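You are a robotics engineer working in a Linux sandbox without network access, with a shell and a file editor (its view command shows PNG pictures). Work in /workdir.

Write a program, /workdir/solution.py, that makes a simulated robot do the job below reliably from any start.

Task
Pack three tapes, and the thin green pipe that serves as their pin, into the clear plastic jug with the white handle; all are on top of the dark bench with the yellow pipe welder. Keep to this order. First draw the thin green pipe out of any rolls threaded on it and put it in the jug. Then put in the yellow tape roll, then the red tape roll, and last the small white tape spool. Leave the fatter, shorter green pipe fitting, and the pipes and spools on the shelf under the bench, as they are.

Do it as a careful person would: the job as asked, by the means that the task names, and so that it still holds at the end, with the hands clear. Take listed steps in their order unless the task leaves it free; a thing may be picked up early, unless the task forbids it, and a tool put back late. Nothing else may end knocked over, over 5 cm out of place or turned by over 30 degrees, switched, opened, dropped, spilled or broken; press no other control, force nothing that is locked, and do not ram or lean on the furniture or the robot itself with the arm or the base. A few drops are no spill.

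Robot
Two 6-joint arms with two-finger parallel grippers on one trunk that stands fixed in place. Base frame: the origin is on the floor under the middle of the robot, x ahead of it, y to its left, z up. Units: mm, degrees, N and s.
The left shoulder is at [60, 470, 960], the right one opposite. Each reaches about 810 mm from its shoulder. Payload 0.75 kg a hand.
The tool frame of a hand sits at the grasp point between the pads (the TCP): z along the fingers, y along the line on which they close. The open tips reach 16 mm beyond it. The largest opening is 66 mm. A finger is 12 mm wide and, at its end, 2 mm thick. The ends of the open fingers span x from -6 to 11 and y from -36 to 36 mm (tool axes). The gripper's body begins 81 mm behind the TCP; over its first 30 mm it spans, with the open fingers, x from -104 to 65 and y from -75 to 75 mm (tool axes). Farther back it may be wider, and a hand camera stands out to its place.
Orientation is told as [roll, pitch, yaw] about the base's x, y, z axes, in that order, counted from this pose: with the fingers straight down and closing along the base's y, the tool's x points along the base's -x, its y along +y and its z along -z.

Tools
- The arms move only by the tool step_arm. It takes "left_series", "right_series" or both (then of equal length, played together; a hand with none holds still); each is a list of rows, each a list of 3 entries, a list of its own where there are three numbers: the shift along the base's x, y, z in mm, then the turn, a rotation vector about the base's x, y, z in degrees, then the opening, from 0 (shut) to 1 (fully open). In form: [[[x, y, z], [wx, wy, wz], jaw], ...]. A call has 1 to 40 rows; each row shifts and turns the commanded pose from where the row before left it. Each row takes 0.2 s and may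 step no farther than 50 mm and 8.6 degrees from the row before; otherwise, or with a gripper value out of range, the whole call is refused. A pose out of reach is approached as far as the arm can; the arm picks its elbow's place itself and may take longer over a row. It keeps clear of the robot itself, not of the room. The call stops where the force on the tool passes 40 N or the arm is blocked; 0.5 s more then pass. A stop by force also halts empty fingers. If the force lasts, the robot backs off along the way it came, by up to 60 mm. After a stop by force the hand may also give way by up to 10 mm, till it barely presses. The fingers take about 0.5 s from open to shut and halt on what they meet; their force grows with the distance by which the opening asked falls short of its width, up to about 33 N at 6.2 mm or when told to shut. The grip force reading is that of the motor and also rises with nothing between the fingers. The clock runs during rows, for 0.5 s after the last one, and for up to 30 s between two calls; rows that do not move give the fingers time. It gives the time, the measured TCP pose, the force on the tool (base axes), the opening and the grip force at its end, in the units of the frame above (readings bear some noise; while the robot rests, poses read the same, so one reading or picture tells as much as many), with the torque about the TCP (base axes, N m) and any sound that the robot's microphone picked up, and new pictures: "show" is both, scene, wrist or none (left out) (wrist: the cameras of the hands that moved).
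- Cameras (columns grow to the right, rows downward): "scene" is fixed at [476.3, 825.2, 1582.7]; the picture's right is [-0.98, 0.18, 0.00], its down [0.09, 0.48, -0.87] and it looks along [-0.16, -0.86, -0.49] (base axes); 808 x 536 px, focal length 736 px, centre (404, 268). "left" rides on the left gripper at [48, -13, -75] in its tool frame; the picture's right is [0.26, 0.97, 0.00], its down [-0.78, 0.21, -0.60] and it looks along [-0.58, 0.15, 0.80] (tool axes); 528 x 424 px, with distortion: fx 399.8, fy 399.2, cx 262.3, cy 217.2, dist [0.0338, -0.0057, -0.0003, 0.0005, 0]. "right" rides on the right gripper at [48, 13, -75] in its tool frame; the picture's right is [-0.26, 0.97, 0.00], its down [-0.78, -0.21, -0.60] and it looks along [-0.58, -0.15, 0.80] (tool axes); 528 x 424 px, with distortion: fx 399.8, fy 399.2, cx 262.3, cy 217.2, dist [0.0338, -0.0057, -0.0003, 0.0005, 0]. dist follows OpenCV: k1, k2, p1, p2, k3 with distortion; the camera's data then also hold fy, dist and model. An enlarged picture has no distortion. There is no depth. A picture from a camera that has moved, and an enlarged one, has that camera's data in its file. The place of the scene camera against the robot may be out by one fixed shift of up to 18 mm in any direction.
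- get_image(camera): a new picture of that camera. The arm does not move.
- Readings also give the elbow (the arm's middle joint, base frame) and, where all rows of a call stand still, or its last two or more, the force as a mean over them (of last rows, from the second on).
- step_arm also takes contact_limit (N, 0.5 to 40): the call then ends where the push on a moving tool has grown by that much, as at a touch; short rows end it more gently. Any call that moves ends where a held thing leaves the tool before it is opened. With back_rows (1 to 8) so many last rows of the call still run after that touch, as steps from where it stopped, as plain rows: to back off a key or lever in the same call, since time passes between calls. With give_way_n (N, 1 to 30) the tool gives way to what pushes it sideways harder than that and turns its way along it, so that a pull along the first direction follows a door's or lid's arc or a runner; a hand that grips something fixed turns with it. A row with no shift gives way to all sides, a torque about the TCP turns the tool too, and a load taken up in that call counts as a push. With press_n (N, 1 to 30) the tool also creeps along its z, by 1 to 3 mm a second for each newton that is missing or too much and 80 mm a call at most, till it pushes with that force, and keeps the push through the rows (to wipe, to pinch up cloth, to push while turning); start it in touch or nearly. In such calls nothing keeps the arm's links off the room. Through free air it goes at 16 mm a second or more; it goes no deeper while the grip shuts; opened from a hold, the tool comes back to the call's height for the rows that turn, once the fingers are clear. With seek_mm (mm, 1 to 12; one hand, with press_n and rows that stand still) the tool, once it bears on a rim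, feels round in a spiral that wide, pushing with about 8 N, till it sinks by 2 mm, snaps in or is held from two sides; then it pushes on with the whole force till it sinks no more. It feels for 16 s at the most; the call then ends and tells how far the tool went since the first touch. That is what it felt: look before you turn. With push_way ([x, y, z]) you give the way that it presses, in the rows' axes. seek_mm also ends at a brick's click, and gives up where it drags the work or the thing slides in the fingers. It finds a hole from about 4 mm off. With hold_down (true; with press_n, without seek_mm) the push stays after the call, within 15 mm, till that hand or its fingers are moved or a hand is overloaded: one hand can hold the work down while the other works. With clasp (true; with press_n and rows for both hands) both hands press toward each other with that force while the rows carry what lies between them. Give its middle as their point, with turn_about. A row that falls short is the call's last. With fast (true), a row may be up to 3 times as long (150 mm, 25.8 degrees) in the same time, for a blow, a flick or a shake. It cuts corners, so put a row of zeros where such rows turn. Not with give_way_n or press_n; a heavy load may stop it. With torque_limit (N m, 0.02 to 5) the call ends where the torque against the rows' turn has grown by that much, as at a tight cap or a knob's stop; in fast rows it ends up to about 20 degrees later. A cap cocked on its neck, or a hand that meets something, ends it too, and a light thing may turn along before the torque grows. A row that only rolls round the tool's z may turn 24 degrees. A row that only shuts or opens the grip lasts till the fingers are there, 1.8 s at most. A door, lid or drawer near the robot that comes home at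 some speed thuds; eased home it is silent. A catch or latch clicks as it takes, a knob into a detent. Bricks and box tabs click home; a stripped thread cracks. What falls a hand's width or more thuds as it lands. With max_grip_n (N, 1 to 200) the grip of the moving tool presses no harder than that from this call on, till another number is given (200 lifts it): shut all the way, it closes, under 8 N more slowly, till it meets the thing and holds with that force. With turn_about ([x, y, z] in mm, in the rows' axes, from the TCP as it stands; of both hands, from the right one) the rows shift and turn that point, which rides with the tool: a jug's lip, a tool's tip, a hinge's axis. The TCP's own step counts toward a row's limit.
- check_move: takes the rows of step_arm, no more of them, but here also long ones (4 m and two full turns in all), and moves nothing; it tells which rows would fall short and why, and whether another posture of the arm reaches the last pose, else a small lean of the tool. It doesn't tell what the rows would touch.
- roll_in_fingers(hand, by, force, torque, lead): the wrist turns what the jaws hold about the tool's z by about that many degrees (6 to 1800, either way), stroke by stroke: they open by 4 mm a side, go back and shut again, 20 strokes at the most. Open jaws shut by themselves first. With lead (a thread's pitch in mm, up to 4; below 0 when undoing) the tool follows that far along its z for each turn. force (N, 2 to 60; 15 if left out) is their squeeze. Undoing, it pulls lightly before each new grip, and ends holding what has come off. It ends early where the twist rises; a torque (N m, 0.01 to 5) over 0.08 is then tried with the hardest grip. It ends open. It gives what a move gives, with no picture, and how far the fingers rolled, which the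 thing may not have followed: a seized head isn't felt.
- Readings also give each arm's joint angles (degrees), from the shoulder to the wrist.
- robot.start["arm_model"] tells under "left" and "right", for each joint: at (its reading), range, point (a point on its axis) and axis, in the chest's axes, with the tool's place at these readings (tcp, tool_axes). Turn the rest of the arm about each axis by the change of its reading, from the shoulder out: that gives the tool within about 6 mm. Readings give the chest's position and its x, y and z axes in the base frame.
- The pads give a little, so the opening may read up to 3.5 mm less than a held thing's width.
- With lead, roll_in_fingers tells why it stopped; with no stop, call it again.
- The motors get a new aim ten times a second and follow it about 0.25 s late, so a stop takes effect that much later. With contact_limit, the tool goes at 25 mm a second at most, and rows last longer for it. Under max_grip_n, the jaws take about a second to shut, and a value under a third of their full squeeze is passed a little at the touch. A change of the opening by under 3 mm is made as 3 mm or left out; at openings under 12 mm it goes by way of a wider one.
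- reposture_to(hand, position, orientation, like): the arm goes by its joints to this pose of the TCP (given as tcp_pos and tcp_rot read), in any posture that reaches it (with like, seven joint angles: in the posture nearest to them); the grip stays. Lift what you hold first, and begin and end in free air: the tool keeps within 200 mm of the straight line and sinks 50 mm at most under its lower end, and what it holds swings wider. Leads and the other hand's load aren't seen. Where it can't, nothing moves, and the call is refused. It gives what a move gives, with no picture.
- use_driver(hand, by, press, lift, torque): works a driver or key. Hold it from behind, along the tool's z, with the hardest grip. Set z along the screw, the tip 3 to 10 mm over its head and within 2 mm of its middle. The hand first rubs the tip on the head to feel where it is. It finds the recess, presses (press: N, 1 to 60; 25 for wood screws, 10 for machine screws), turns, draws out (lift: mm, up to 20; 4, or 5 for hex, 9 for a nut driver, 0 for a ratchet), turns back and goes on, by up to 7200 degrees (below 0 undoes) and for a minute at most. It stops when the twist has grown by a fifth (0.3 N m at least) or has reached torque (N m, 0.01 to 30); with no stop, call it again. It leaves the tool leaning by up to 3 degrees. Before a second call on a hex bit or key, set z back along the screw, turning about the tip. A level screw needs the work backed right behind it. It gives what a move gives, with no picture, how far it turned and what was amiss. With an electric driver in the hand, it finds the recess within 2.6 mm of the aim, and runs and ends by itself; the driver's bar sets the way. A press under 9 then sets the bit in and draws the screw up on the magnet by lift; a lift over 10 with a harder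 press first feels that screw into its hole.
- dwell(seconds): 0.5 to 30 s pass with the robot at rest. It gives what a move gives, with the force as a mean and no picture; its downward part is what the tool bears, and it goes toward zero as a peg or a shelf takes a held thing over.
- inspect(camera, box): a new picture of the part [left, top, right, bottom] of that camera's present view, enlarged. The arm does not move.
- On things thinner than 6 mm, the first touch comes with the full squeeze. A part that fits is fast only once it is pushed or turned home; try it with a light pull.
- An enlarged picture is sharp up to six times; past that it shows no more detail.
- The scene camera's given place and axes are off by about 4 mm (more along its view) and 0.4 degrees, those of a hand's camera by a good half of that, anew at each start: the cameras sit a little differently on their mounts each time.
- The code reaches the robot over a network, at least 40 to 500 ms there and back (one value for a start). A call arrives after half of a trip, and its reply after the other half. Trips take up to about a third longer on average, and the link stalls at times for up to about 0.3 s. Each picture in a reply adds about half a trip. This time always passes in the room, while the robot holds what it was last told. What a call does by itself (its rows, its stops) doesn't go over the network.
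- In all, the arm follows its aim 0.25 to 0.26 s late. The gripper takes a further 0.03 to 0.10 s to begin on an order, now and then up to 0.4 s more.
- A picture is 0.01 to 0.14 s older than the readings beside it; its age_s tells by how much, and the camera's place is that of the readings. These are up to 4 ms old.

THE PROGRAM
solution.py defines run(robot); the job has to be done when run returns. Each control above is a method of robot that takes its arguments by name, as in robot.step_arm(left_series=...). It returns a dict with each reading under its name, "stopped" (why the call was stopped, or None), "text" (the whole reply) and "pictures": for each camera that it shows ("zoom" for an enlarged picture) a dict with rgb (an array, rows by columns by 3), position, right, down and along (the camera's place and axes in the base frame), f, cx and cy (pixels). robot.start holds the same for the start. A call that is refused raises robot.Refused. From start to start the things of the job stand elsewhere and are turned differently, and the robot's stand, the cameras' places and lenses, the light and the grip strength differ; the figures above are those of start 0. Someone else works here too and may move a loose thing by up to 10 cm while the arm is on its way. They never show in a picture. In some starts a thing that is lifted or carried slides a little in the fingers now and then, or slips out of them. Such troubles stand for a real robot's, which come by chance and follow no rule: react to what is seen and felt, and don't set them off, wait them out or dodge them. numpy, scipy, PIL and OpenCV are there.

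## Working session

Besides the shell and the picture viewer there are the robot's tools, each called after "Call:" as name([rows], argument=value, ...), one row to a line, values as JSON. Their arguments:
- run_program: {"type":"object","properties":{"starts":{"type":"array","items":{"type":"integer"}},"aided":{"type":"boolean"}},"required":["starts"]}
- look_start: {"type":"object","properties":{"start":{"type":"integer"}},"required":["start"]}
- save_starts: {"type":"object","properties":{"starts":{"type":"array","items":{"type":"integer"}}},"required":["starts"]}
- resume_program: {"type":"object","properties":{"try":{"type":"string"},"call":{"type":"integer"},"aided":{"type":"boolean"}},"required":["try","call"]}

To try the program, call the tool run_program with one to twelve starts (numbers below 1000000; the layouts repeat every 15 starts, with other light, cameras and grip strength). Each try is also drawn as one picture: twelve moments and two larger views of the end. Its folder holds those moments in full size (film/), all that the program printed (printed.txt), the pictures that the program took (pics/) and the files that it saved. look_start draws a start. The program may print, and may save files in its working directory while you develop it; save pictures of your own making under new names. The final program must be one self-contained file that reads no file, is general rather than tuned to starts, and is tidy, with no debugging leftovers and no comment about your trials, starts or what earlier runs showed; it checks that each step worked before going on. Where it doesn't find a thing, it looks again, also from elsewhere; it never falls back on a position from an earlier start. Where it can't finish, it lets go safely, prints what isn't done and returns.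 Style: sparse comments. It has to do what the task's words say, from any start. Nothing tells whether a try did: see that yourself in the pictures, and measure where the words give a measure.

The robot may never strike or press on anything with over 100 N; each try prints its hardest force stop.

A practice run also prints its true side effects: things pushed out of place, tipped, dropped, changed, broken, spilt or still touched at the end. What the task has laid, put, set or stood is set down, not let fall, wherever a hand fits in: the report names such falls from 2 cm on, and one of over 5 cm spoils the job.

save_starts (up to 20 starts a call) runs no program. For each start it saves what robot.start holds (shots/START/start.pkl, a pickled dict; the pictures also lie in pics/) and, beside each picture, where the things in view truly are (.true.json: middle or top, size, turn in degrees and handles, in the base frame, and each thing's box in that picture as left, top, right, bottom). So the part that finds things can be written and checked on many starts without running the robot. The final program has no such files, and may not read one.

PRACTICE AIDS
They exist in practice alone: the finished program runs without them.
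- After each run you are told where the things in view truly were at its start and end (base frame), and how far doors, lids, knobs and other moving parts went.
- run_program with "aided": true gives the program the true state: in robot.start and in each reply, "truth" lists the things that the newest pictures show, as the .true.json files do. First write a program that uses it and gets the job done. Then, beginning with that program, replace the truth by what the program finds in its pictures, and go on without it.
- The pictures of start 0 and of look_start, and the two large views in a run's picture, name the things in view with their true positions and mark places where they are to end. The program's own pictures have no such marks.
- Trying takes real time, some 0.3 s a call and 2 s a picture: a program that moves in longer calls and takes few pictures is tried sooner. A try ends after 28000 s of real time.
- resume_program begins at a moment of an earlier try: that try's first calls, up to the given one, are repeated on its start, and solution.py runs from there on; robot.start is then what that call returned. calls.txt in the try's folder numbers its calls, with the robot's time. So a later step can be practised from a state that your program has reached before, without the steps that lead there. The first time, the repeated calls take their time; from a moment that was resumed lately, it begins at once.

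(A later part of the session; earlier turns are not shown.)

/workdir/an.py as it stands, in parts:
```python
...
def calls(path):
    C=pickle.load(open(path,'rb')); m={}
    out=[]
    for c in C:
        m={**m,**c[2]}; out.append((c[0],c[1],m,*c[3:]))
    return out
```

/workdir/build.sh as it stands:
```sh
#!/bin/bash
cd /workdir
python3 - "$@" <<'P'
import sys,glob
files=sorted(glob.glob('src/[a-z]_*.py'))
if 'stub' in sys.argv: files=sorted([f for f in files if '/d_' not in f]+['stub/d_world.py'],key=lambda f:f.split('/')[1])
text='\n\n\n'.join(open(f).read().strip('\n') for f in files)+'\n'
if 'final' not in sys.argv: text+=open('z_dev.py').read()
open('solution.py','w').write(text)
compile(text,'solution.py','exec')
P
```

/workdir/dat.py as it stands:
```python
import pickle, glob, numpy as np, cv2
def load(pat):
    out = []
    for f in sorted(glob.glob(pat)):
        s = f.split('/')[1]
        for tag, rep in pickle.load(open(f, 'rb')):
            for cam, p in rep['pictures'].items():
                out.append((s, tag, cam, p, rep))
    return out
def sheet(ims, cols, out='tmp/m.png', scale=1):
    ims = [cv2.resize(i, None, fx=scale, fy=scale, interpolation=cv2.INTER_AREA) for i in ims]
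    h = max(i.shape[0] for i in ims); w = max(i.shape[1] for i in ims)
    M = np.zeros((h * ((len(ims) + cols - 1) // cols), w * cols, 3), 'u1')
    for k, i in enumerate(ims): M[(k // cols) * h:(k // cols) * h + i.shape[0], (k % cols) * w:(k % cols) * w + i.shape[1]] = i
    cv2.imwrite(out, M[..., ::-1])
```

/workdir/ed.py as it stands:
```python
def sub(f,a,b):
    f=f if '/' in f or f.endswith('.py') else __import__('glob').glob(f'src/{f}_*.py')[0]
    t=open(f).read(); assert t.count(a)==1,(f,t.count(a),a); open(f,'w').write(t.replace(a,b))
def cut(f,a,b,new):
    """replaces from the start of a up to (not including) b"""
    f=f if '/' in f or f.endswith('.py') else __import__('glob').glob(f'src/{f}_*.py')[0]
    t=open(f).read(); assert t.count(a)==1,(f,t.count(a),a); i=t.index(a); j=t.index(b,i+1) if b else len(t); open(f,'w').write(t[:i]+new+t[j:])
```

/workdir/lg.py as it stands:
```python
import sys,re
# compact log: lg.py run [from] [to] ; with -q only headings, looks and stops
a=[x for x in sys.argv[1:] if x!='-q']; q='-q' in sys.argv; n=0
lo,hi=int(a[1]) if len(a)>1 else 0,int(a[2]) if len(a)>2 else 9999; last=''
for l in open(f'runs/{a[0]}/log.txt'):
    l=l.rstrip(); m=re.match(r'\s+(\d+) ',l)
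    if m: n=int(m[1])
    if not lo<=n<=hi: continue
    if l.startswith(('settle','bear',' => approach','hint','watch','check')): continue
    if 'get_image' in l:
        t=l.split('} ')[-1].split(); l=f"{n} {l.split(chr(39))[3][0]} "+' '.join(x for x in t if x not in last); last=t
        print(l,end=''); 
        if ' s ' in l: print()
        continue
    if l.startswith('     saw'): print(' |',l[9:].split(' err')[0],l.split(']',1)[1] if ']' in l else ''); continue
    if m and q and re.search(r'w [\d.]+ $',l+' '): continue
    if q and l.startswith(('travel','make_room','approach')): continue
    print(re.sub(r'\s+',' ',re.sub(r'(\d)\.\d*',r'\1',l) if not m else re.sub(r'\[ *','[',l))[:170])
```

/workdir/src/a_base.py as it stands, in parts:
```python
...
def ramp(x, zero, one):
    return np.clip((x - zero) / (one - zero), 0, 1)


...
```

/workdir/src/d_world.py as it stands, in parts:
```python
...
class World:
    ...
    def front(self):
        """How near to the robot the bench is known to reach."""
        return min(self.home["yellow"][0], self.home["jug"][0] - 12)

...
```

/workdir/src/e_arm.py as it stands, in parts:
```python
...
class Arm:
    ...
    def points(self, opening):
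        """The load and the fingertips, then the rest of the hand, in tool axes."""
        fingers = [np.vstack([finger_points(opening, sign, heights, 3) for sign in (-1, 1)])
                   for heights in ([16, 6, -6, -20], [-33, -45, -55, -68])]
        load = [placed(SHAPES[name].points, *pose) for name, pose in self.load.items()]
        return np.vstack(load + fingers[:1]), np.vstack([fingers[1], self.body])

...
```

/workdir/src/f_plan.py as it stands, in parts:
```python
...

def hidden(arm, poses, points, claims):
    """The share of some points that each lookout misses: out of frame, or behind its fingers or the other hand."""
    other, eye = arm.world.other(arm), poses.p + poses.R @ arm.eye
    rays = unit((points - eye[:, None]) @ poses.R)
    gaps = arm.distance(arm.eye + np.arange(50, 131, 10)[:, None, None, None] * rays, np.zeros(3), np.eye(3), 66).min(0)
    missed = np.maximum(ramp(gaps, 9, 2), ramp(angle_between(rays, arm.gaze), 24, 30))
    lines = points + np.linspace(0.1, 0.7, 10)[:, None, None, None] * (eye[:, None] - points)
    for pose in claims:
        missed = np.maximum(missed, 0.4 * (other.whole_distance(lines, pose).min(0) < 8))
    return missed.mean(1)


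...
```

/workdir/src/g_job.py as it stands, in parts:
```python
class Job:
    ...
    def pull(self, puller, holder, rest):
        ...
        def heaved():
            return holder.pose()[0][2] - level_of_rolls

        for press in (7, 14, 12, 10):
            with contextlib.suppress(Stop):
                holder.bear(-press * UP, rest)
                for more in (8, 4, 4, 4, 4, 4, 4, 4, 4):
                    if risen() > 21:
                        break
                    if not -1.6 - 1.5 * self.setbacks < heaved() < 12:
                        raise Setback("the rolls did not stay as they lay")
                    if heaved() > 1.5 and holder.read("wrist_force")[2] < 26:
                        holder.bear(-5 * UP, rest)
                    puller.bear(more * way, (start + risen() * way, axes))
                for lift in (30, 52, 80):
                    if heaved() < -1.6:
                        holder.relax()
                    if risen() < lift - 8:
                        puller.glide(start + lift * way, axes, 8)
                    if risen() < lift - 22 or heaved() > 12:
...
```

```bash
cd /workdir && python3 sm.py 022; python3 tmp/fk.py 022; python3 pl.py 022_start66 | cut -c1-200; python3 tmp/fk2.py 022_start66
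```

```text
start124 find yellow@0 find jug@3 move_stack@7 
    [69] bear stopped in row 2 (left hand): the force on the tool passed its limit at 40 N (the readings are from after the stop pull7 cpu 17 calls 84
start139 find yellow@0 find jug@3 move_stack@10 pull9 cpu 19 calls 87
start148 find yellow@0 find jug@3 move_stack@7 pull9 cpu 23 calls 85
start184 find yellow@0 find jug@3 move_stack@8 pull9 cpu 20 calls 85
start35 find yellow@0 find jug@3 move_stack@7 pull9 cpu 19 calls 78
start66 find yellow@0 find jug@3 
    [9] check the jug one has been moved find jug@11 find yellow@15 find pipe@17 
    [64] bear stopped in row 2 (right hand): the force on the tool passed its limit at 40 N (the readings are from after the sto pull18 cpu 18 calls 90
start69 find yellow@0 find jug@3 
    [22] check the jug one has been moved find jug@27 find yellow@33 find pipe@36 pull6 cpu 25 calls 81
start77 find yellow@0 find jug@3 
    [12] check the jug one has been moved find jug@12 find yellow@17 find pipe@20 pull9 cpu 16 calls 64
022_start124 r y-p [-7. -3.] steps 14 hand moved [ 0.7 -1.2  0.1] roll -0.8 M 0.16 Fz 17 after [-5. -8.] [ 3. -6.] [ 2. -5.]
022_start139 r y-p [-6.3 -3.9] steps 11 hand moved [ 0.4 -0.8 -0.1] roll -0.1 M 0.24 Fz 18 after [ -3. -10.] [ 3. -7.] [ 2. -6.]
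022_start148 r y-p [7.4 0.2] steps 11 hand moved [ 0.3  0.6 -0.3] roll -0.2 M 0.13 Fz 18 after [11. -7.] [  4. -10.] [ 4. -8.]
022_start184 r y-p [-6.1 -5.6] steps 12 hand moved [ 0.4  0.3 -0.2] roll 0.0 M 0.19 Fz 21 after [-3. -9.] [ 3. -3.] [ 2. -3.]
022_start35 l y-p [ 2.1 -0.8] steps 12 hand moved [-0.7 -0.2  0.3] roll 0.3 M -0.18 Fz 17 after [3. 6.] [3. 4.] [1. 1.]
022_start66 l y-p [ 2.2 -0.4] steps 36 hand moved [ 2.4  2.6 -1. ] roll 0.1 M 0.04 Fz 27 after [-2.  3.] [-3.  3.] [-10.   5.]
022_start69 l y-p [1.  0.4] steps 9 hand moved [ 0.2  1.3 -0.1] roll -0.1 M -0.05 Fz 18 after [2. 2.] [2. 1.] [2. 1.]
022_start77 l y-p [1.9 1.3] steps 11 hand moved [ 0.1 -2.1 -0.2] roll 0.2 M 0.03 Fz 18 after [-0.  7.] [-0.  9.] [-2. 10.]
pull right left ([ 338.7 -140.   928.5] R(-14,66))
   32 l cmd [ 7.   5.6 -2.5] [-0.  -0.6 -0. ] at [661.6  -0.  -35.7] F [-27.   6.   4.] M [-0.   0.1  0.3] q [ 54.3  50.  -67.6  62.8] 
   33 l cmd [ -5.7   1.1 -23.4] [0.5 2.8 0. ] at [662.1   0.  -36.3] F [ 9. -3. 10.] M [-0.1 -0.1  0. ] q [ 54.5  50.1 -68.3  62.7] 
   44 l cmd [ -2.2  -1.6 -13.7] [-0.2  1.5  0. ] at [662.1   0.  -36.6] F [ 6. -2. 16.] M [ 0.2 -0.2  0.3] q [ 54.5  50.4 -68.8  62.6] 
                                         45 r cmd [ 7.7 -1.6 27.4] [-1.  -4.2 -0. ] at [427.3  -0.    1.9] F [ -8.   3. -20.] M [ 0.3 -0.  -0. ] 
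                                         46 r cmd [-0.7  0.7  3.1] [ 0.4 -0.3 -0. ] at [427.5   0.    3.6] F [-10.   4. -21.] M [-0.1 -0.2 -0.2] 
                                         47 r cmd [-1.   1.   2.9] [ 0.4 -0.2 -0.1] at [427.8   0.    4.1] F [  6.  -1. -16.] M [-0.3  0.3  0.1] 
                                         48 r cmd [ 0.5 -0.1  4.1] [ 0.2 -0.5 -0.3] at [428.2   0.    4.6] F [  1.   1. -22.] M [-0.4  0.1 -0.1] 
                                         49 r cmd [-0.3  0.5  3.7] [ 0.2 -0.4 -0.2] at [428.1   0.    5. ] F [ 12.  -3. -19.] M [-0.1  0.5  0.2] 
                                         50 r cmd [ 0.8 -0.5  4.5] [ 0.  -0.6 -0.3] at [428.9  -0.    5.5] F [  6.  -2. -25.] M [-0.3  0.2  0. ] 
                                         51 r cmd [-0.2  0.1  4.1] [ 0.  -0.5 -0. ] at [429.1  -0.    6.2] F [ 16.  -3. -24.] M [-0.3  0.3  0. ] 
                                         52 r cmd [ 0.6 -0.4  4.7] [-0.1 -0.7 -0.1] at [428.7  -0.    7. ] F [ 10.  -3. -29.] M [0.  0.4 0.2] 
                                         53 r cmd [ 0.2 -0.2  4.4] [-0.1 -0.6 -0.1] at [428.9  -0.    7.4] F [ 12.  -2. -32.] M [-0.2  0.2  0. ] 
                                         54 r cmd [-3.6  1.  23.6] [-0.   0.5  0.3] at [429.3  -0.   17.2] F [ 6. -1.  4.] M [-0.   0.3  0.2] STOP
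runs/022_start66 left
   -16 get_ [] s[ 0. 14. 55.] i[ 2. 14. 44.] i[ 2. 14. 25.] t[ 0. 13.  8.] H  P 
   -11 step ['l'] s[ 1. 14. 55.] i[ 2. 14. 44.] i[ 2. 14. 25.] t[ 0. 13.  8.] H [  5.  28. 924.] P [  20.  -71. 1123.]
   0 step ['r'] s[ 0. 13. 55.] i[ 2. 14. 44.] i[ 2. 14. 25.] t[ 0. 13.  8.] H [  6.  29. 924.] P [  0.   8. 961.]
   2 step ['r'] s[ 1. 14. 56.] i[ 4. 13. 45.] i[ 4. 14. 26.] t[ 2. 13.  9.] H [  6.  29. 924.] P [  1.   9. 962.]
   3 step ['r'] s[ 2. 14. 58.] i[ 5. 14. 45.] i[ 4. 14. 26.] t[ 2. 13.  9.] H [  6.  29. 924.] P [  1.   9. 964.]
   4 step ['r'] s[ 2. 14. 58.] i[ 5. 15. 45.] i[ 4. 14. 26.] t[ 2. 14.  9.] H [  7.  29. 924.] P [  2.   9. 964.]
   5 step ['r'] s[ 2. 15. 59.] i[ 5. 15. 46.] i[ 5. 14. 27.] t[ 2. 14.  9.] H [  7.  29. 924.] P [  2.  10. 965.]
   6 step ['r'] s[ 2. 15. 59.] i[ 5. 15. 46.] i[ 4. 15. 27.] t[ 2. 14.  9.] H [  7.  30. 924.] P [  2.  10. 965.]
   7 step ['r'] s[ 3. 15. 60.] i[ 6. 15. 46.] i[ 5. 15. 27.] t[ 2. 15. 10.] H [  7.  30. 924.] P [  2.  10. 966.]
   8 step ['r'] s[ 3. 15. 61.] i[ 6. 16. 46.] i[ 5. 15. 27.] t[ 2. 15. 10.] H [  8.  30. 925.] P [  3.  10. 966.]
   9 step ['r'] s[ 2. 15. 61.] i[ 6. 16. 47.] i[ 4. 15. 28.] t[ 1. 15. 10.] H [  8.  30. 925.] P [  2.  10. 967.]
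   10 step ['r'] s[ 2. 15. 62.] i[ 6. 16. 47.] i[ 4. 16. 28.] t[ 1. 15. 10.] H [  8.  30. 925.] P [  2.  10. 967.]
   11 step ['r'] s[ 2. 16. 71.] i[ 5. 17. 55.] i[ 2. 17. 36.] t[-2. 17. 19.] H [  9.  30. 935.] P [  4.  10. 977.]
   12 step ['l'] s[-2. 13. 64.] i[ 2. 15. 48.] i[-1. 15. 29.] t[-7. 15. 12.] H [  8.  31. 925.] P [  3.   8. 970.]
   13 step ['l'] s[-2. 13. 64.] i[ 1. 15. 48.] i[-2. 15. 29.] t[-7. 16. 12.] H [  9.  32. 924.] P [  2.   7. 970.]
   14 step ['r'] s[-2. 14. 64.] i[ 1. 15. 48.] i[-3. 16. 29.] t[-7. 16. 12.] H [  9.  32. 924.] P [  2.   8. 970.]
   15 step ['r'] s[-1. 16. 64.] i[ 2. 16. 48.] i[-2. 17. 29.] t[-6. 17. 12.] H [ 10.  33. 924.] P [  3.  10. 970.]
   16 step ['r'] s[ 0. 17. 64.] i[ 2. 17. 48.] i[-1. 18. 29.] t[-5. 18. 12.] H [ 10.  34. 925.] P [  4.  11. 970.]
   17 step ['r'] s[ 0. 17. 64.] i[ 2. 17. 48.] i[-0. 18. 29.] t[-4. 19. 12.] H [ 11.  34. 925.] P [  4.  11. 970.]
   18 step ['r'] s[ 1. 18. 65.] i[ 3. 18. 48.] i[ 1. 20. 30.] t[-4. 20. 13.] H [ 12.  35. 925.] P [  4.  11. 971.]
```

```bash
cd /workdir && python3 - <<'P'
import pickle,numpy as np
C=pickle.load(open('runs/022_start35/calls.pkl','rb')); last=None
for k,c in enumerate(C):
    for t in c[2].get('truth',[]):
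        if t['name']=='plastic jug':
            s=(t['centre'],t.get('turn'))
            if s!=last: print(k,s, c[0],[x for x in c[1]])
            last=s
P
```

```text
0 ([461.0, 33.0, 935.0], None) start []
36 ([469.0, 36.0, 935.0], None) step_arm ['left_series']
```

```bash
cd /workdir && python3 lg.py 022_start35 6 48 | cut -c1-160; python3 lg.py 022_start69 0 30 | cut -c1-160
```

```text
 6 l 10.6 1 [-4.5 4.8 19.8] -> [346.2 197.3 1144.6] [0. -14.6 -43.6] F [4. -5. -2.] w 65.9
7 l P488,-140,915/0 J461,33,935/0 T490,-140,904/0 T490,-140,885/0 W488,-140,868/0 | y475,-137,906/0* j435,20,928/0 lost f b853 
team
 => team (left inf)
better_places inf
 => better_places ([[ 432 -175 908]].. [6 7 8 8 8 8 8 9])
move_stack [[ 432 -175 908]].. [6 7 8 8 8 8 8 9]
make_room right (([ 481 -132 959] R(45,35)) ([ 430 -177 959] R(37,35))) [435 20 928]
travel left [ 309 171 1128] R(-50,14) jaw=66
 8 l 22.1 2 [-26.5 -15.4 -22.3] -> [322. 182.2 1127.6] [5.2 -13.7 -51.4] F [11. -12. 9.] w 65.9
pick right pipe <lambda>
approach right (pipe) <lambda> ()
travel right [ 464 -149 1005] R(45,35) jaw=38
 9 r 25.6 11 [121.4 103.5 -103.4] -> [449.1 -162.7 1028.8] [4.1 -34.8 40.4] F [3. 1. 6.] w 38.0
 10 r 26.9 2 [18.4 16.4 -15.2] -> [465.1 -148.7 1006.7] [4.3 -35.3 40.3] F [-12. -9. -3.] w 38.0
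11 l  | j432,27,932/0 y478,-139,903/0 p477,-139,913/0 w476,-138,866/0 lost f b858 
12 r  | y480,-139,903/0 p479,-139,914/0 lost f b859 
 13 r 29.9 3 [10.5 -13.7 -24.8] -> [477.8 -156.3 987.9] [4.2 -35.2 40.2] F [2. 2. 7.] w 38.0
 14 r 31.0 1 [0.2 -1.8 20.7] -> [478.2 -158.7 986. ] [4.1 -35. 40. ] F [4. 2. -6.] w 38.0
 15 r 32.0 1 [4.7 3.9 12.9] -> [481.4 -156.2 995.1] [4.2 -36.3 40.1] F [-1. -0. -8.] w 38.0
16 r  | y480,-139,903/0 p479,-138,914/0 lost f b859 
 17 r 34.4 3 [-3.1 2.6 -42.8] -> [482.1 -154.7 978.4] [4.5 -35.4 39.7] F [1. -0. 5.] w 38.0
 18 r 35.8 2 [9.7 7.8 -1.1] -> [487.5 -148.7 970.9] [4.2 -35.4 39.8] F [-10. -8. -2.] w 38.0
 19 r 36.9 1 [-3. -7. -10.] -> [487.3 -150.5 967.3] [4.4 -35.3 39.4] F [1. 1. 5.] w 38.0
 20 r 38.3 2 [0. 0. 0.] -> [487.3 -150.8 966.9] [4.5 -35.3 39.3] F [3. 4. 8.] w 18.2
 21 r 39.6 2 [4. 2.7 44.9] -> [490.7 -150. 984.2] [4.5 -35.5 39.3] F [-2. -0. -10.] w 18.2
set_down right [[ 432 -175 908]].. [6 7 8 8 8 8 8 9]
22 r P492,-139,933/1 T494,-139,922/0 T494,-139,903/0 W492,-139,886/0 | j433,27,933/0 p486,-137,930/0* y486,-138,920/0 lost f b858  p[24.1  0.5 43.9]/35 y[30.2 -
clear_way right [ 427 -179 985 ] R(35,35) (bench)
travel right [ 427 -179 985 ] R(35,35) (bench)
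 23 r 42.2 4 [-61.4 -38.7 -4.5] -> [433. -186.4 991.9] [3.5 -34.9 32.3] F [14. 8. 0.] w 18.2
24 r P436,-176,942/1 T438,-177,931/1 T438,-177,913/1 W436,-177,895/1 | p432,-175,940/2* y430,-177,930/0 lost f b858  p[23.   0.2 44. ]/33 y[30.7 -0.7 50.6]/35 r
travel right [ 428 -179 970] R(37,33) (bench)
 25 r 44.3 1 [3.4 -2.4 -34.9] -> [433.5 -189.2 973.5] [4.8 -33.1 31.7] F [1. 2. 6.] w 18.2
 26 r 45.6 2 [-0.4 3.9 -10. ] -> [435.3 -187.4 965.8] [4.8 -33.7 31.6] F [3. 0. 10.] w 18.2
let_go right 40
 27 r 47.0 2 [0. 0. 0.] -> [435.1 -187.3 963.4] [4.8 -33.7 31.7] F [2. -0. 5.] w 40.3
 28 r 48.9 5 [3.8 2.8 69.6] -> [436.7 -184.5 1012.1] [4.7 -34.4 31.7] F [1. -1. -9.] w 40.3
29 r P436,-176,915/0 T437,-176,904/0 T438,-176,885/0 W436,-176,868/0 | lost f b858 
team
 => team (right 4)
draw_pipe right left
make_room left (([ 427 -170 926] R(-37,65))) [433 -33 927]
travel right [ 397 -227 1127] R(79,14) jaw=66
 30 r 53.3 10 [-29.8 -50.3 102.2] -> [407.1 -232.9 1129.9] [3.8 -16.5 75.1] F [-16. -8. -13.] w 65.9
 31 r 54.3 1 [-17.1 1.1 11. ] -> [396.8 -228.5 1135.1] [2.8 -16.5 78.7] F [17. 8. 10.] w 65.9
approach left (yellow pipe) fork_choices
travel left [ 394 -145 958] R(-37,65) jaw=44
 32 l 59.2 18 [-10.8 -248.2 -98.4] -> [307. -61. 1037.] [18.3 -66.5 -56. ] F [-0. -2. 5.] w 44.1
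 33 l 60.4 1 [16.1 -16.9 10.8] -> [320.2 -75.4 1040.7] [14.5 -67.8 -53.1] F [-5. 14. -1.] w 44.1
34 r  | j433,27,933/0 y432,-178,904/0 p431,-176,913/0 lost f b858 
 35 l 63.1 5 [63.5 -51. -57.3] -> [383.5 -128.7 983.6] [14.9 -67.8 -53.3] F [-8. 18. 1.] w 44.1
 36 l 64.3 2 [26.9 -12. -26. ] -> [409.8 -140.8 956.6] [15.8 -67. -54. ] F [-9. 20. 3.] w 44.1
 37 l 65.8 3 [-22.7 -15.4 6.3] -> [391.5 -153.3 955.6] [18.3 -66.5 -59.4] F [-6. 13. 1.] w 44.1
 38 l 66.8 1 [-1.5 -0.6 31.6] -> [390.2 -157.7 964. ] [17.8 -67.8 -59. ] F [0. 3. -5.] w 44.1
39 r J469,36,935/0 | j434,28,933/0 y431,-179,903/0 p430,-177,913/0 lost f b858 
40 l  | p430,-178,912/0 lost f b858 
 41 l 70.1 3 [2.2 -22.7 -42.4] -> [391.8 -176.9 951.1] [16.9 -68.2 -58.7] F [-7. 22. 3.] w 44.1
 42 l 71.3 1 [0.4 -2.9 -4.3] -> [392.3 -179.9 946.9] [16.5 -68. -58.5] F [-8. 22. 4.] w 44.1
43 l  | y431,-180,903/0 p430,-179,913/0 lost f b858 
 44 l 73.9 3 [12.7 -3.5 -10.3] -> [402.3 -185.2 936. ] [15.9 -67.9 -57.8] F [-7. 21. 5.] w 44.1
 45 l 75.1 2 [6.3 -5.2 -6. ] -> [408.3 -191. 931.3] [15.8 -68.1 -57.7] F [-9. 23. 6.] w 44.1
 46 l 76.4 2 [-1.9 5.1 -31. ] -> [409.1 -191. 930.9] [16.2 -68.3 -58. ] F [4. -15. 11.] w 44.1
pick right pipe pull_choices (arm)
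approach right (pipe) pull_choices (arm)
travel right [ 430 -205 1011] R(90,35) jaw=38
 47 r 79.0 8 [43. -4.4 -113.8] -> [435.4 -239.9 1033.4] [3.9 -38.8 87.5] F [4. -1. 6.] w 38.0
 48 r 80.2 2 [-3.7 33.6 -16.9] -> [429.5 -205.1 1014.3] [3.5 -38.7 87.8] F [2. -1. 6.] w 38.0
find yellow
1 s P388,-140,915/0 J377,113,935/0 T390,-140,904/0 T390,-140,885/0 W388,-140,868/0
 => hint [ 390 -134 912]
travel right [ 252 -275 1112] R(45,14) jaw=66
 2 r 2.6 8 [-32.9 -65.4 -84. ] -> [250.4 -277.8 1113.7] [0.8 -13.6 45. ] F [8. 9. 10.] w 66.0
3 r  | y373,-131,912/1* p375,-126,917/0 r373,-130,894/0* w371,-130,876/0* f431,-287,927/0* lost j b863 
pack pipe
find jug
4 s 
 => hint [365 100 945 ]
travel left [ 239 252 1145] R(-50,14) jaw=66
 5 l 7.5 13 [-64.5 -214.6 -47. ] -> [238.1 253.3 1142.9] [-0.1 -13.3 -50.2] F [8. -9. 9.] w 66.0
6 l  | j360,100,935/0 lost  b860 
team
 => team (right 4)
draw_pipe right left
make_room left (([ 371 -123 935] R(-37,58))) [365 32 929]
travel right [ 221 -204 1127] R(58,23) jaw=66
 7 r 13.1 5 [-26.3 82.2 12.3] -> [221.1 -202.5 1125.3] [2.3 -24. 55.9] F [-5. -11. -9.] w 66.0
approach left (yellow pipe) fork_choices
travel left [ 342 -100 972] R(-37,58) jaw=44
 8 l 18.7 20 [67.6 -334.8 -101.3] -> [298.9 -78.3 1038.3] [-2.1 -58. -35.5] F [-4. 15. -0.] w 44.0
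9 r  | y373,-131,910/0 p373,-130,920/0 r374,-131,892/0 w373,-130,873/0 lost  b865 
 10 l 22.0 4 [31.8 -21.8 -50.5] -> [331.4 -98.6 989.4] [-3.8 -58.4 -33.9] F [-5. 15. 2.] w 44.0
 11 l 22.8 1 [6.7 -6.6 -17.5] -> [339. -104.1 972.2] [-3.8 -57.8 -34.3] F [-5. 15. 2.] w 44.0
 12 l 23.8 1 [0.3 8.6 -13.3] -> [339.3 -99. 961.8] [-2.7 -56.5 -35. ] F [-2. 4. 3.] w 44.0
 13 l 24.6 1 [2.9 -5.5 14.5] -> [342.3 -102.2 972.1] [-4.6 -57.4 -32.7] F [-5. 16. 1.] w 44.0
14 r  | y373,-131,910/0 p373,-130,919/0 r374,-131,892/0 w373,-130,873/0 lost  b865 
15 l  | y379,-136,909/0 p377,-136,919/0 f426,-296,934/2* lost  b865 
 16 l 28.7 5 [37.7 -11.9 -26.4] -> [379.1 -113.8 946. ] [-0.4 -57.6 -36.1] F [-8. 16. 1.] w 44.0
17 l  | y379,-137,909/0 p378,-137,919/0 lost  b865 
 18 l 30.6 3 [8.9 -6.9 -9.6] -> [387.4 -121.3 936.4] [-0.2 -57. -36.4] F [-8. 19. 1.] w 44.0
 19 l 31.6 2 [6.9 -4. -7.5] -> [393.7 -125.4 927.4] [-0.7 -57.2 -35.4] F [-8. 18. 3.] w 44.0
 20 l 32.7 2 [-2.8 7.2 -27. ] -> [394.6 -125.6 926.7] [0.5 -57.5 -36.9] F [3. -9. 11.] w 44.0
pick right pipe pull_choices (arm)
approach right (pipe) pull_choices (arm)
travel right [ 379 -172 1012] R(90,45) jaw=38
 21 r 36.4 14 [153.7 -20.6 -93.6] -> [375.4 -220.1 1037.3] [6.3 -46.8 84.7] F [1. -2. 6.] w 38.1
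22 r P389,-140,915/1 T390,-139,905/1 T390,-140,886/1 W388,-140,868/1 | j428,177,952/4* p378,-138,918/0 lost j b864 
SETBACK in check the jug one has been moved
SETBACK in travel the jug one has been moved
SETBACK in approach the jug one has been moved
SETBACK in pick the jug one has been moved
SETBACK in draw_pipe the jug one has been moved
recover True
 23 r 39.4 2 [0. 0. 0.] -> [375.1 -219.8 1036.3] [6.5 -46.8 84.6] F [-1. -1. 6.] w 38.1
withdraw right
 24 r 41.2 6 [1.9 -3.5 79.9] -> [379.8 -220.4 1099.1] [5.4 -47.4 85.4] F [0. 1. -10.] w 38.1
 25 l 42.5 3 [4.9 -5.2 23.4] -> [397. -124.3 924.8] [-0.6 -57.5 -35.6] F [-2. 4. 3.] w 44.0
 26 l 43.4 2 [0. 0. 0.] -> [397. -124.3 924.6] [-0.6 -57.4 -35.6] F [-2. 7. 3.] w 44.0
withdraw left
 27 l 45.5 7 [-2.1 1.9 83.7] -> [396.4 -123.6 975.7] [0.1 -56.8 -36.2] F [1. -2. -9.] w 44.0
find jug
travel left [ 273 300 1153] R(-38,14) jaw=66
 28 l 46.8 1 [9.3 21.9 16.7] -> [404.8 -105.5 998.4] [1.3 -56.3 -35.2] F [6. -15. -5.] w 66.0
 29 l 47.6 1 [11.3 20.2 28.1] -> [417.3 -87. 1026.2] [1.2 -56.3 -33.2] F [5. -12. -4.] w 66.0
 30 l 48.8 3 [15.3 65.4 65.6] -> [436.8 -24.6 1099.3] [2. -55.4 -28.8] F [10. -20. 3.] w 66.0
```

```bash
cd /workdir && python3 lg.py 022_start66 3 16 | cut -c1-160;  python3 lg.py 022_start77 3 17 | cut -c1-160; PRED=1 python3 rv.py 022_start69 22 022_start66 6 9 022_start77 6 12
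```

```text
3 r P338,-140,915/0 J335,30,935/0 T340,-140,904/0 T340,-140,885/0 W338,-140,868/0 | y346,-156,902/1* p350,-149,907/0 r347,-156,884/0* w345,-157,866/0* lost fj b
pack pipe
find jug
4 s 
 => hint [348 9 956]
travel left [ 226 203 1120 ] R(-57,23) jaw=66
 5 l 7.7 16 [-76.7 -263.2 -73.7] -> [224.4 204.4 1118.1] [0.1 -23.7 -57.8] F [8. -9. 9.] w 66.0
6 l  | y347,-152,899/0* p345,-152,912/0 j356,14,933/0 lost f b858 
team
 => team (right 4)
draw_pipe right left
make_room left (([ 341 -147 922] R(-22,65))) [352 -35 926]
travel right [ 339 -231 1127] R(86,14) jaw=66
 7 r 12.9 9 [138.7 65.6 5.8] -> [343.1 -231.5 1123. ] [-0.5 -12.6 87.4] F [-10. -6. -9.] w 66.0
approach left (yellow pipe) fork_choices
travel left [ 303 -131 954] R(-22,65) jaw=44
 8 l 18.4 20 [-27.5 -300. -91.4] -> [193.7 -90.5 1022.3] [1.9 -64.7 -24.5] F [-0. 20. -1.] w 44.0
9 r  | y346,-151,902/0 p344,-150,913/0 lost fj b858 
SETBACK in check the jug one has been moved
SETBACK in travel the jug one has been moved
SETBACK in approach the jug one has been moved
SETBACK in draw_pipe the jug one has been moved
recover True
 10 l 21.0 2 [0. 0. 0.] -> [195. -91.6 1022.5] [1.5 -64.7 -24.2] F [-0. 17. -0.] w 44.0
withdraw left
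 11 l 22.8 6 [-5.1 4.2 79.3] -> [191.3 -93.6 1081. ] [1.7 -64.8 -24.3] F [1. 3. -8.] w 44.0
find jug
travel left [ 249 178 1133] R(-57,14) jaw=66
 12 l 26.7 16 [69.9 257.1 29.3] -> [262.2 161.9 1130. ] [3.8 -14.2 -49.7] F [7. -14. 10.] w 66.0
 13 l 27.6 2 [-14.2 20.1 -0.1] -> [249. 182.4 1132.3] [-1. -13.3 -55.7] F [7. -13. 9.] w 66.0
 14 l 28.4 1 [-5.1 -6.7 8. ] -> [243.6 180.5 1135.2] [-1.3 -13.3 -57.3] F [-1. 3. -12.] w 66.0
15 l  | y346,-150,902/0 p344,-149,913/0 j355,12,933/0 lost f b858 
find yellow
travel right [ 305 -342 1103] R(78,14) jaw=66
 16 r 30.8 7 [-50.2 -115.9 -17.6] -> [299.6 -345.6 1104.9] [-0.5 -12.4 79.4] F [10. 4. 7.] w 66.0
3 r P438,-140,915/0 J437,53,935/0 T440,-140,904/0 T440,-140,885/0 W438,-140,868/0 | y445,-159,894/1* p450,-154,900/0 r445,-160,877/0* w443,-160,859/0* f470,-314
pack pipe
find jug
4 s 
 => hint [458 44 946]
travel left [ 302 211 1109] R(-46,24) jaw=66
 5 l 8.2 14 [1.3 -259.8 -94.8] -> [300.4 211. 1102.9] [-0.1 -22.7 -46.6] F [1. 0. 7.] w 65.9
 6 l 9.1 1 [2. 3.1 27. ] -> [303.1 212.1 1112.9] [0. -24.7 -46.7] F [0. -2. -6.] w 65.9
7 l  | y447,-158,894/1* j454,40,929/0 lost  b855 
team
 => team (right 4)
draw_pipe right left
make_room left (([ 442 -151 917] R(-37,65))) [451 -19 923]
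travel right [ 414 -212 1124] R(79,14) jaw=66
 8 r 14.6 8 [130.4 51.6 -13.2] -> [418.3 -210.6 1120. ] [0.4 -13.2 79.3] F [-15. -9. -13.] w 65.9
 9 r 15.6 1 [-13.6 -4.4 11.9] -> [411. -214.1 1123.1] [0.1 -13. 80.2] F [17. 10. 12.] w 65.9
approach left (yellow pipe) fork_choices
travel left [ 409 -126 949] R(-37,65) jaw=44
 10 l 20.2 16 [37.2 -225.4 -73.4] -> [341.1 -8.4 1047.8] [6.8 -63.7 -35.6] F [-4. 14. -2.] w 44.0
 11 l 21.5 3 [-12.7 -49.6 -12.4] -> [323.8 -59. 1034.7] [-3.4 -68.2 -31.9] F [-5. 13. -1.] w 44.0
12 r  | y446,-157,897/2* p444,-155,909/0 lost j b855 
SETBACK in check the jug one has been moved
SETBACK in travel the jug one has been moved
SETBACK in approach the jug one has been moved
SETBACK in draw_pipe the jug one has been moved
recover True
find jug
travel left [ 322 183 1130] R(-47,14) jaw=66
 13 l 25.1 1 [-7.2 3.5 39.1] -> [321.7 -60.3 1053.1] [-4.4 -68.6 -30.9] F [2. 0. -9.] w 65.9
 14 l 26.6 4 [-20.8 17.8 69.9] -> [302.2 -47.1 1123.1] [-3. -70. -31.2] F [3. 1. -8.] w 65.9
 15 l 30.9 18 [27.7 232.5 5.9] -> [331.7 188. 1141. ] [-2.2 -15.2 -45.4] F [1. -2. -8.] w 65.9
 16 l 31.9 1 [-4.1 -2.3 -14.2] -> [327.3 186.8 1131.5] [-0.9 -14.6 -45.2] F [13. -12. 10.] w 65.9
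17 l  | j453,40,931/0 lost  b856 
find yellow
travel right [ 293 -280 1097] R(39,14) jaw=66
22 right {'jug': (array([349.8,  96.6, 939.4]), 135)}
   jug [379.5  90.  951.5] tilt 3 match 0.42 shown 0.76
   jug [349.5 102.7 938.8] tilt 3 match 0.42 shown 0.53
   jug [431.4 190.1 944.5] tilt 4 match 0.42 shown 0.90
   jug [429.  190.8 948.8] tilt 4 match 0.55 shown 0.91
   jug [499.6 284.1 940.7] tilt 3 match 0.58 shown 0.86
   jug [435.6  55.5 937.3] tilt 3 match 0.37 shown 0.73
   jug [475.7 268.8 942.1] tilt 3 match 0.58 shown 0.92
   jug [450.3 190.9 947.4] tilt 4 match 0.54 shown 0.90
   jug [452.  211.9 940.6] tilt 4 match 0.38 shown 0.90
   jug [447.6 175.1 943.1] tilt 3 match 0.46 shown 0.85
   jug [466.2 180.8 949.4] tilt 5 match 0.58 shown 0.86
   jug [447.  189.9 948.7] tilt 5 match 0.52 shown 0.89
   jug [437.9 173.8 949.9] tilt 5 match 0.64 shown 0.86
   jug [418.1 179.5 949.6] tilt 5 match 0.56 shown 0.88
   jug [403.5 170.2 950.1] tilt 5 match 0.62 shown 0.86
   jug [398.2 176.8 950. ] tilt 4 match 0.63 shown 0.87
   yellow [ 387.3 -141.3  905.9] tilt 0 match 0.65 shown 0.26
   pipe [ 385.7 -138.8  914.4] tilt 0 match 0.53 shown 0.51
seen ['jug', 'pipe'] lost {'jug'}
6 left {'jug': (array([348. ,   9.5, 956.7]), 230), 'fitting': (array([348. ,   9.5, 956.7]), 230)}
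   yellow [ 325.1 -132.3  910.2] tilt 3 match 0.56 shown 0.49
   pipe [ 341.9 -149.8  918.8] tilt 2 match 0.83 shown 0.35
   red [ 342.4 -155.7  877.3] tilt 0 match 0.48 shown 0.12
   white [ 344.7 -155.5  860.3] tilt 1 match 0.63 shown 0.19
   jug [355.5  15.7 936. ] tilt 1 match 0.68 shown 1.00
   jug [373.3  20.3 932.4] tilt 1 match 0.34 shown 1.00
   jug [235.9 147.3 936.2] tilt 1 match 0.51 shown 0.65
   jug [346.    5.5 930.7] tilt 1 match 0.41 shown 0.99
   jug [322.2  -4.2 933.1] tilt 1 match 0.42 shown 0.89
   jug [317.6 -11.4 935.7] tilt 0 match 0.47 shown 0.88
   jug [337.5 -34.6 934. ] tilt 4 match 0.32 shown 0.87
   jug [259.  120.6 937.6] tilt 3 match 0.31 shown 0.77
   jug [320.5  -2.3 938. ] tilt 1 match 0.38 shown 0.88
   jug [349.3 -16.5 921.1] tilt 2 match 0.36 shown 0.97
   jug [353.4   8.7 932. ] tilt 2 match 0.52 shown 1.00
   jug [358.2  16.3 935.1] tilt 2 match 0.65 shown 1.00
   jug [367.8  32.4 935.6] tilt 1 match 0.36 shown 1.00
   jug [377.   40.  927.2] tilt 2 match 0.34 shown 1.00
   fitting [ 362.2 -214.7  904.6] tilt 0 match 0.62 shown 0.28
   fitting [ 334.2 -149.1  955.7] tilt 0 match 0.58 shown 0.48
   fitting [311.4 -98.5 957.6] tilt 1 match 0.43 shown 0.42
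seen ['yellow', 'pipe', 'jug'] lost {'fitting'}
9 right {'jug': (array([356.1,  14.6, 933.1]), 135)}
   jug [358.2  12.6 924.3] tilt 1 match 0.29 shown 1.00
   jug [355.    1.7 937.3] tilt 2 match 0.27 shown 1.00
   jug [447.7  94.6 928.1] tilt 4 match 0.32 shown 1.00
   jug [305.4 -95.6 931.2] tilt 2 match 0.28 shown 0.79
   jug [385.4 -92.6 929.8] tilt 2 match 0.29 shown 0.94
   jug [368.6 -91.6 941. ] tilt 2 match 0.26 shown 0.94
   jug [430.  104.2 930. ] tilt 4 match 0.25 shown 1.00
   jug [279.9 110.3 917.1] tilt 2 match 0.29 shown 0.85
   jug [320.6 -92.3 924.6] tilt 3 match 0.25 shown 0.84
   jug [357.8  16.5 943.2] tilt 3 match 0.32 shown 1.00
   yellow [ 342.6 -151.4  902.5] tilt 2 match 0.90 shown 0.70
   pipe [ 344.  -143.4  903.9] tilt 1 match 0.70 shown 0.55
   red [ 347.1 -152.9  885.7] tilt 0 match 0.20 shown 0.13
   red [ 347.  -153.2  885.5] tilt 0 match 0.17 shown 0.13
seen ['yellow', 'pipe'] lost {'fitting', 'jug'}Traceback (most recent call last):
  File "/workdir/rv.py", line 35, in <module>
    w,cam,wanted,T=restore(run,int(a),P); print(a,cam,wanted)
                   ~~~~~~~^^^^^^^^^^^^^^
  File "/workdir/rv.py", line 6, in restore
    P=P or pictures(run); _,cam,pic,rep,loads,pose=[x for x in P if x[0]==k][0]
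                                                   ~~~~~~~~~~~~~~~~~~~~~~~~~^^^
IndexError: list index out of range
```

View /workdir/tmp/m.png

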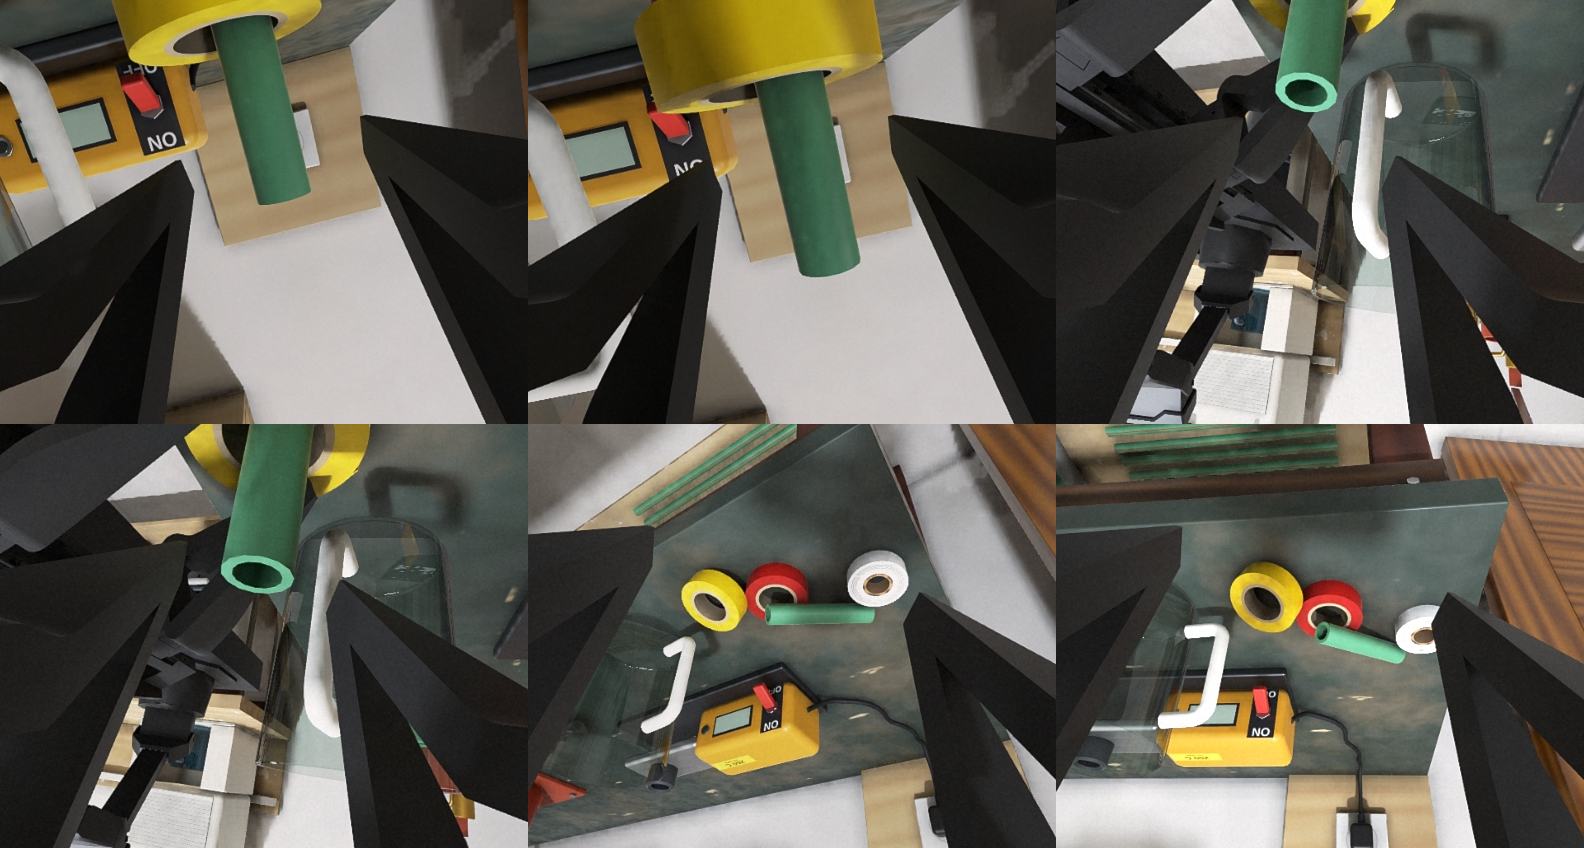

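```bash
cd /workdir && Q=1 PRED=1 python3 rv.py 022_start69 22 022_start66 9 022_start77 12
```

```text
22 right {'jug': (array([349.8,  96.6, 939.4]), 135)}
seen ['jug', 'pipe'] lost {'jug'}
9 right {'jug': (array([356.1,  14.6, 933.1]), 135)}
seen ['yellow', 'pipe'] lost {'jug', 'fitting'}
12 right {'jug': (array([454.9,  40.4, 929.9]), 135)}
seen ['yellow', 'pipe'] lost {'jug'}
```

View /workdir/tmp/m.png

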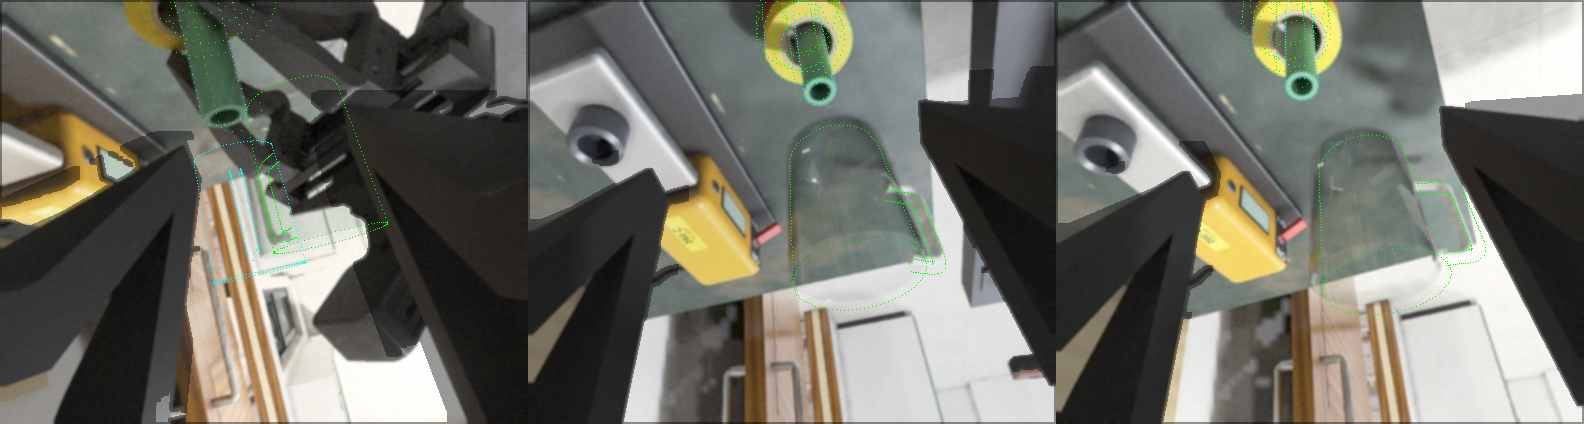

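```bash
cd /workdir && python3 - <<'P'
import sys; sys.path.insert(0,'/workdir')
from ed import *
cut('f','def hidden(','    rays = unit','''def hidden(arm, poses, points, claims):
    """The share of some white points that each lookout misses: out of frame, behind its fingers or the other hand,
    or against the pale floor."""
    world, other, eye = arm.world, arm.world.other(arm), poses.p + poses.R @ arm.eye
''')
sub('f','''    lines = points + np.linspace''','''    ground = eye[:, :1] + (points[:, 0] - eye[:, :1]) * (eye[:, 2:] - world.bench) / (eye[:, 2:] - points[:, 2])
    missed = np.maximum(missed, 0.6 * ramp(world.front() - ground, 50, 100))
    lines = points + np.linspace''')
sub('g','if heaved() > 1.5 and holder','if heaved() > 0.7 and holder')
P
grep -n "def front" -A3 src/d_world.py; grep -n "home" src/*.py | cut -c1-170
```

```text
111:    def front(self):
112-        """How near to the robot the bench is known to reach."""
113-        return min(self.home["yellow"][0], self.home["jug"][0] - 12)
114-
src/d_world.py:45:        self.back, self.first_eye, self.home = 0, {}, {}
src/d_world.py:109:        return np.r_[self.home["yellow"][:2] + [-15, 200] if "yellow" in self.home else [430, 0], self.bench + 60]
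src/d_world.py:113:        return min(self.home["yellow"][0], self.home["jug"][0] - 12)
src/d_world.py:117:        x, y = self.home["yellow"][:2]
src/d_world.py:277:            doubtful = sighting.evidence < 0.36 and length(sighting.p - self.home.get(name, 0)) > 30
src/d_world.py:279:            doubtful = name in self.home and not pinned
src/d_world.py:292:        if name not in self.home or length(self.home[name] - self.pose[name][0]) < 15:
src/d_world.py:293:            self.home[name] = self.pose[name][0]
src/g_job.py:59:        for place in (self.world.hint(name), self.world.home.get(name)):
```

```bash
cd /workdir && ./build.sh && cp -r src old/src_023
```

```text
(no output)
```

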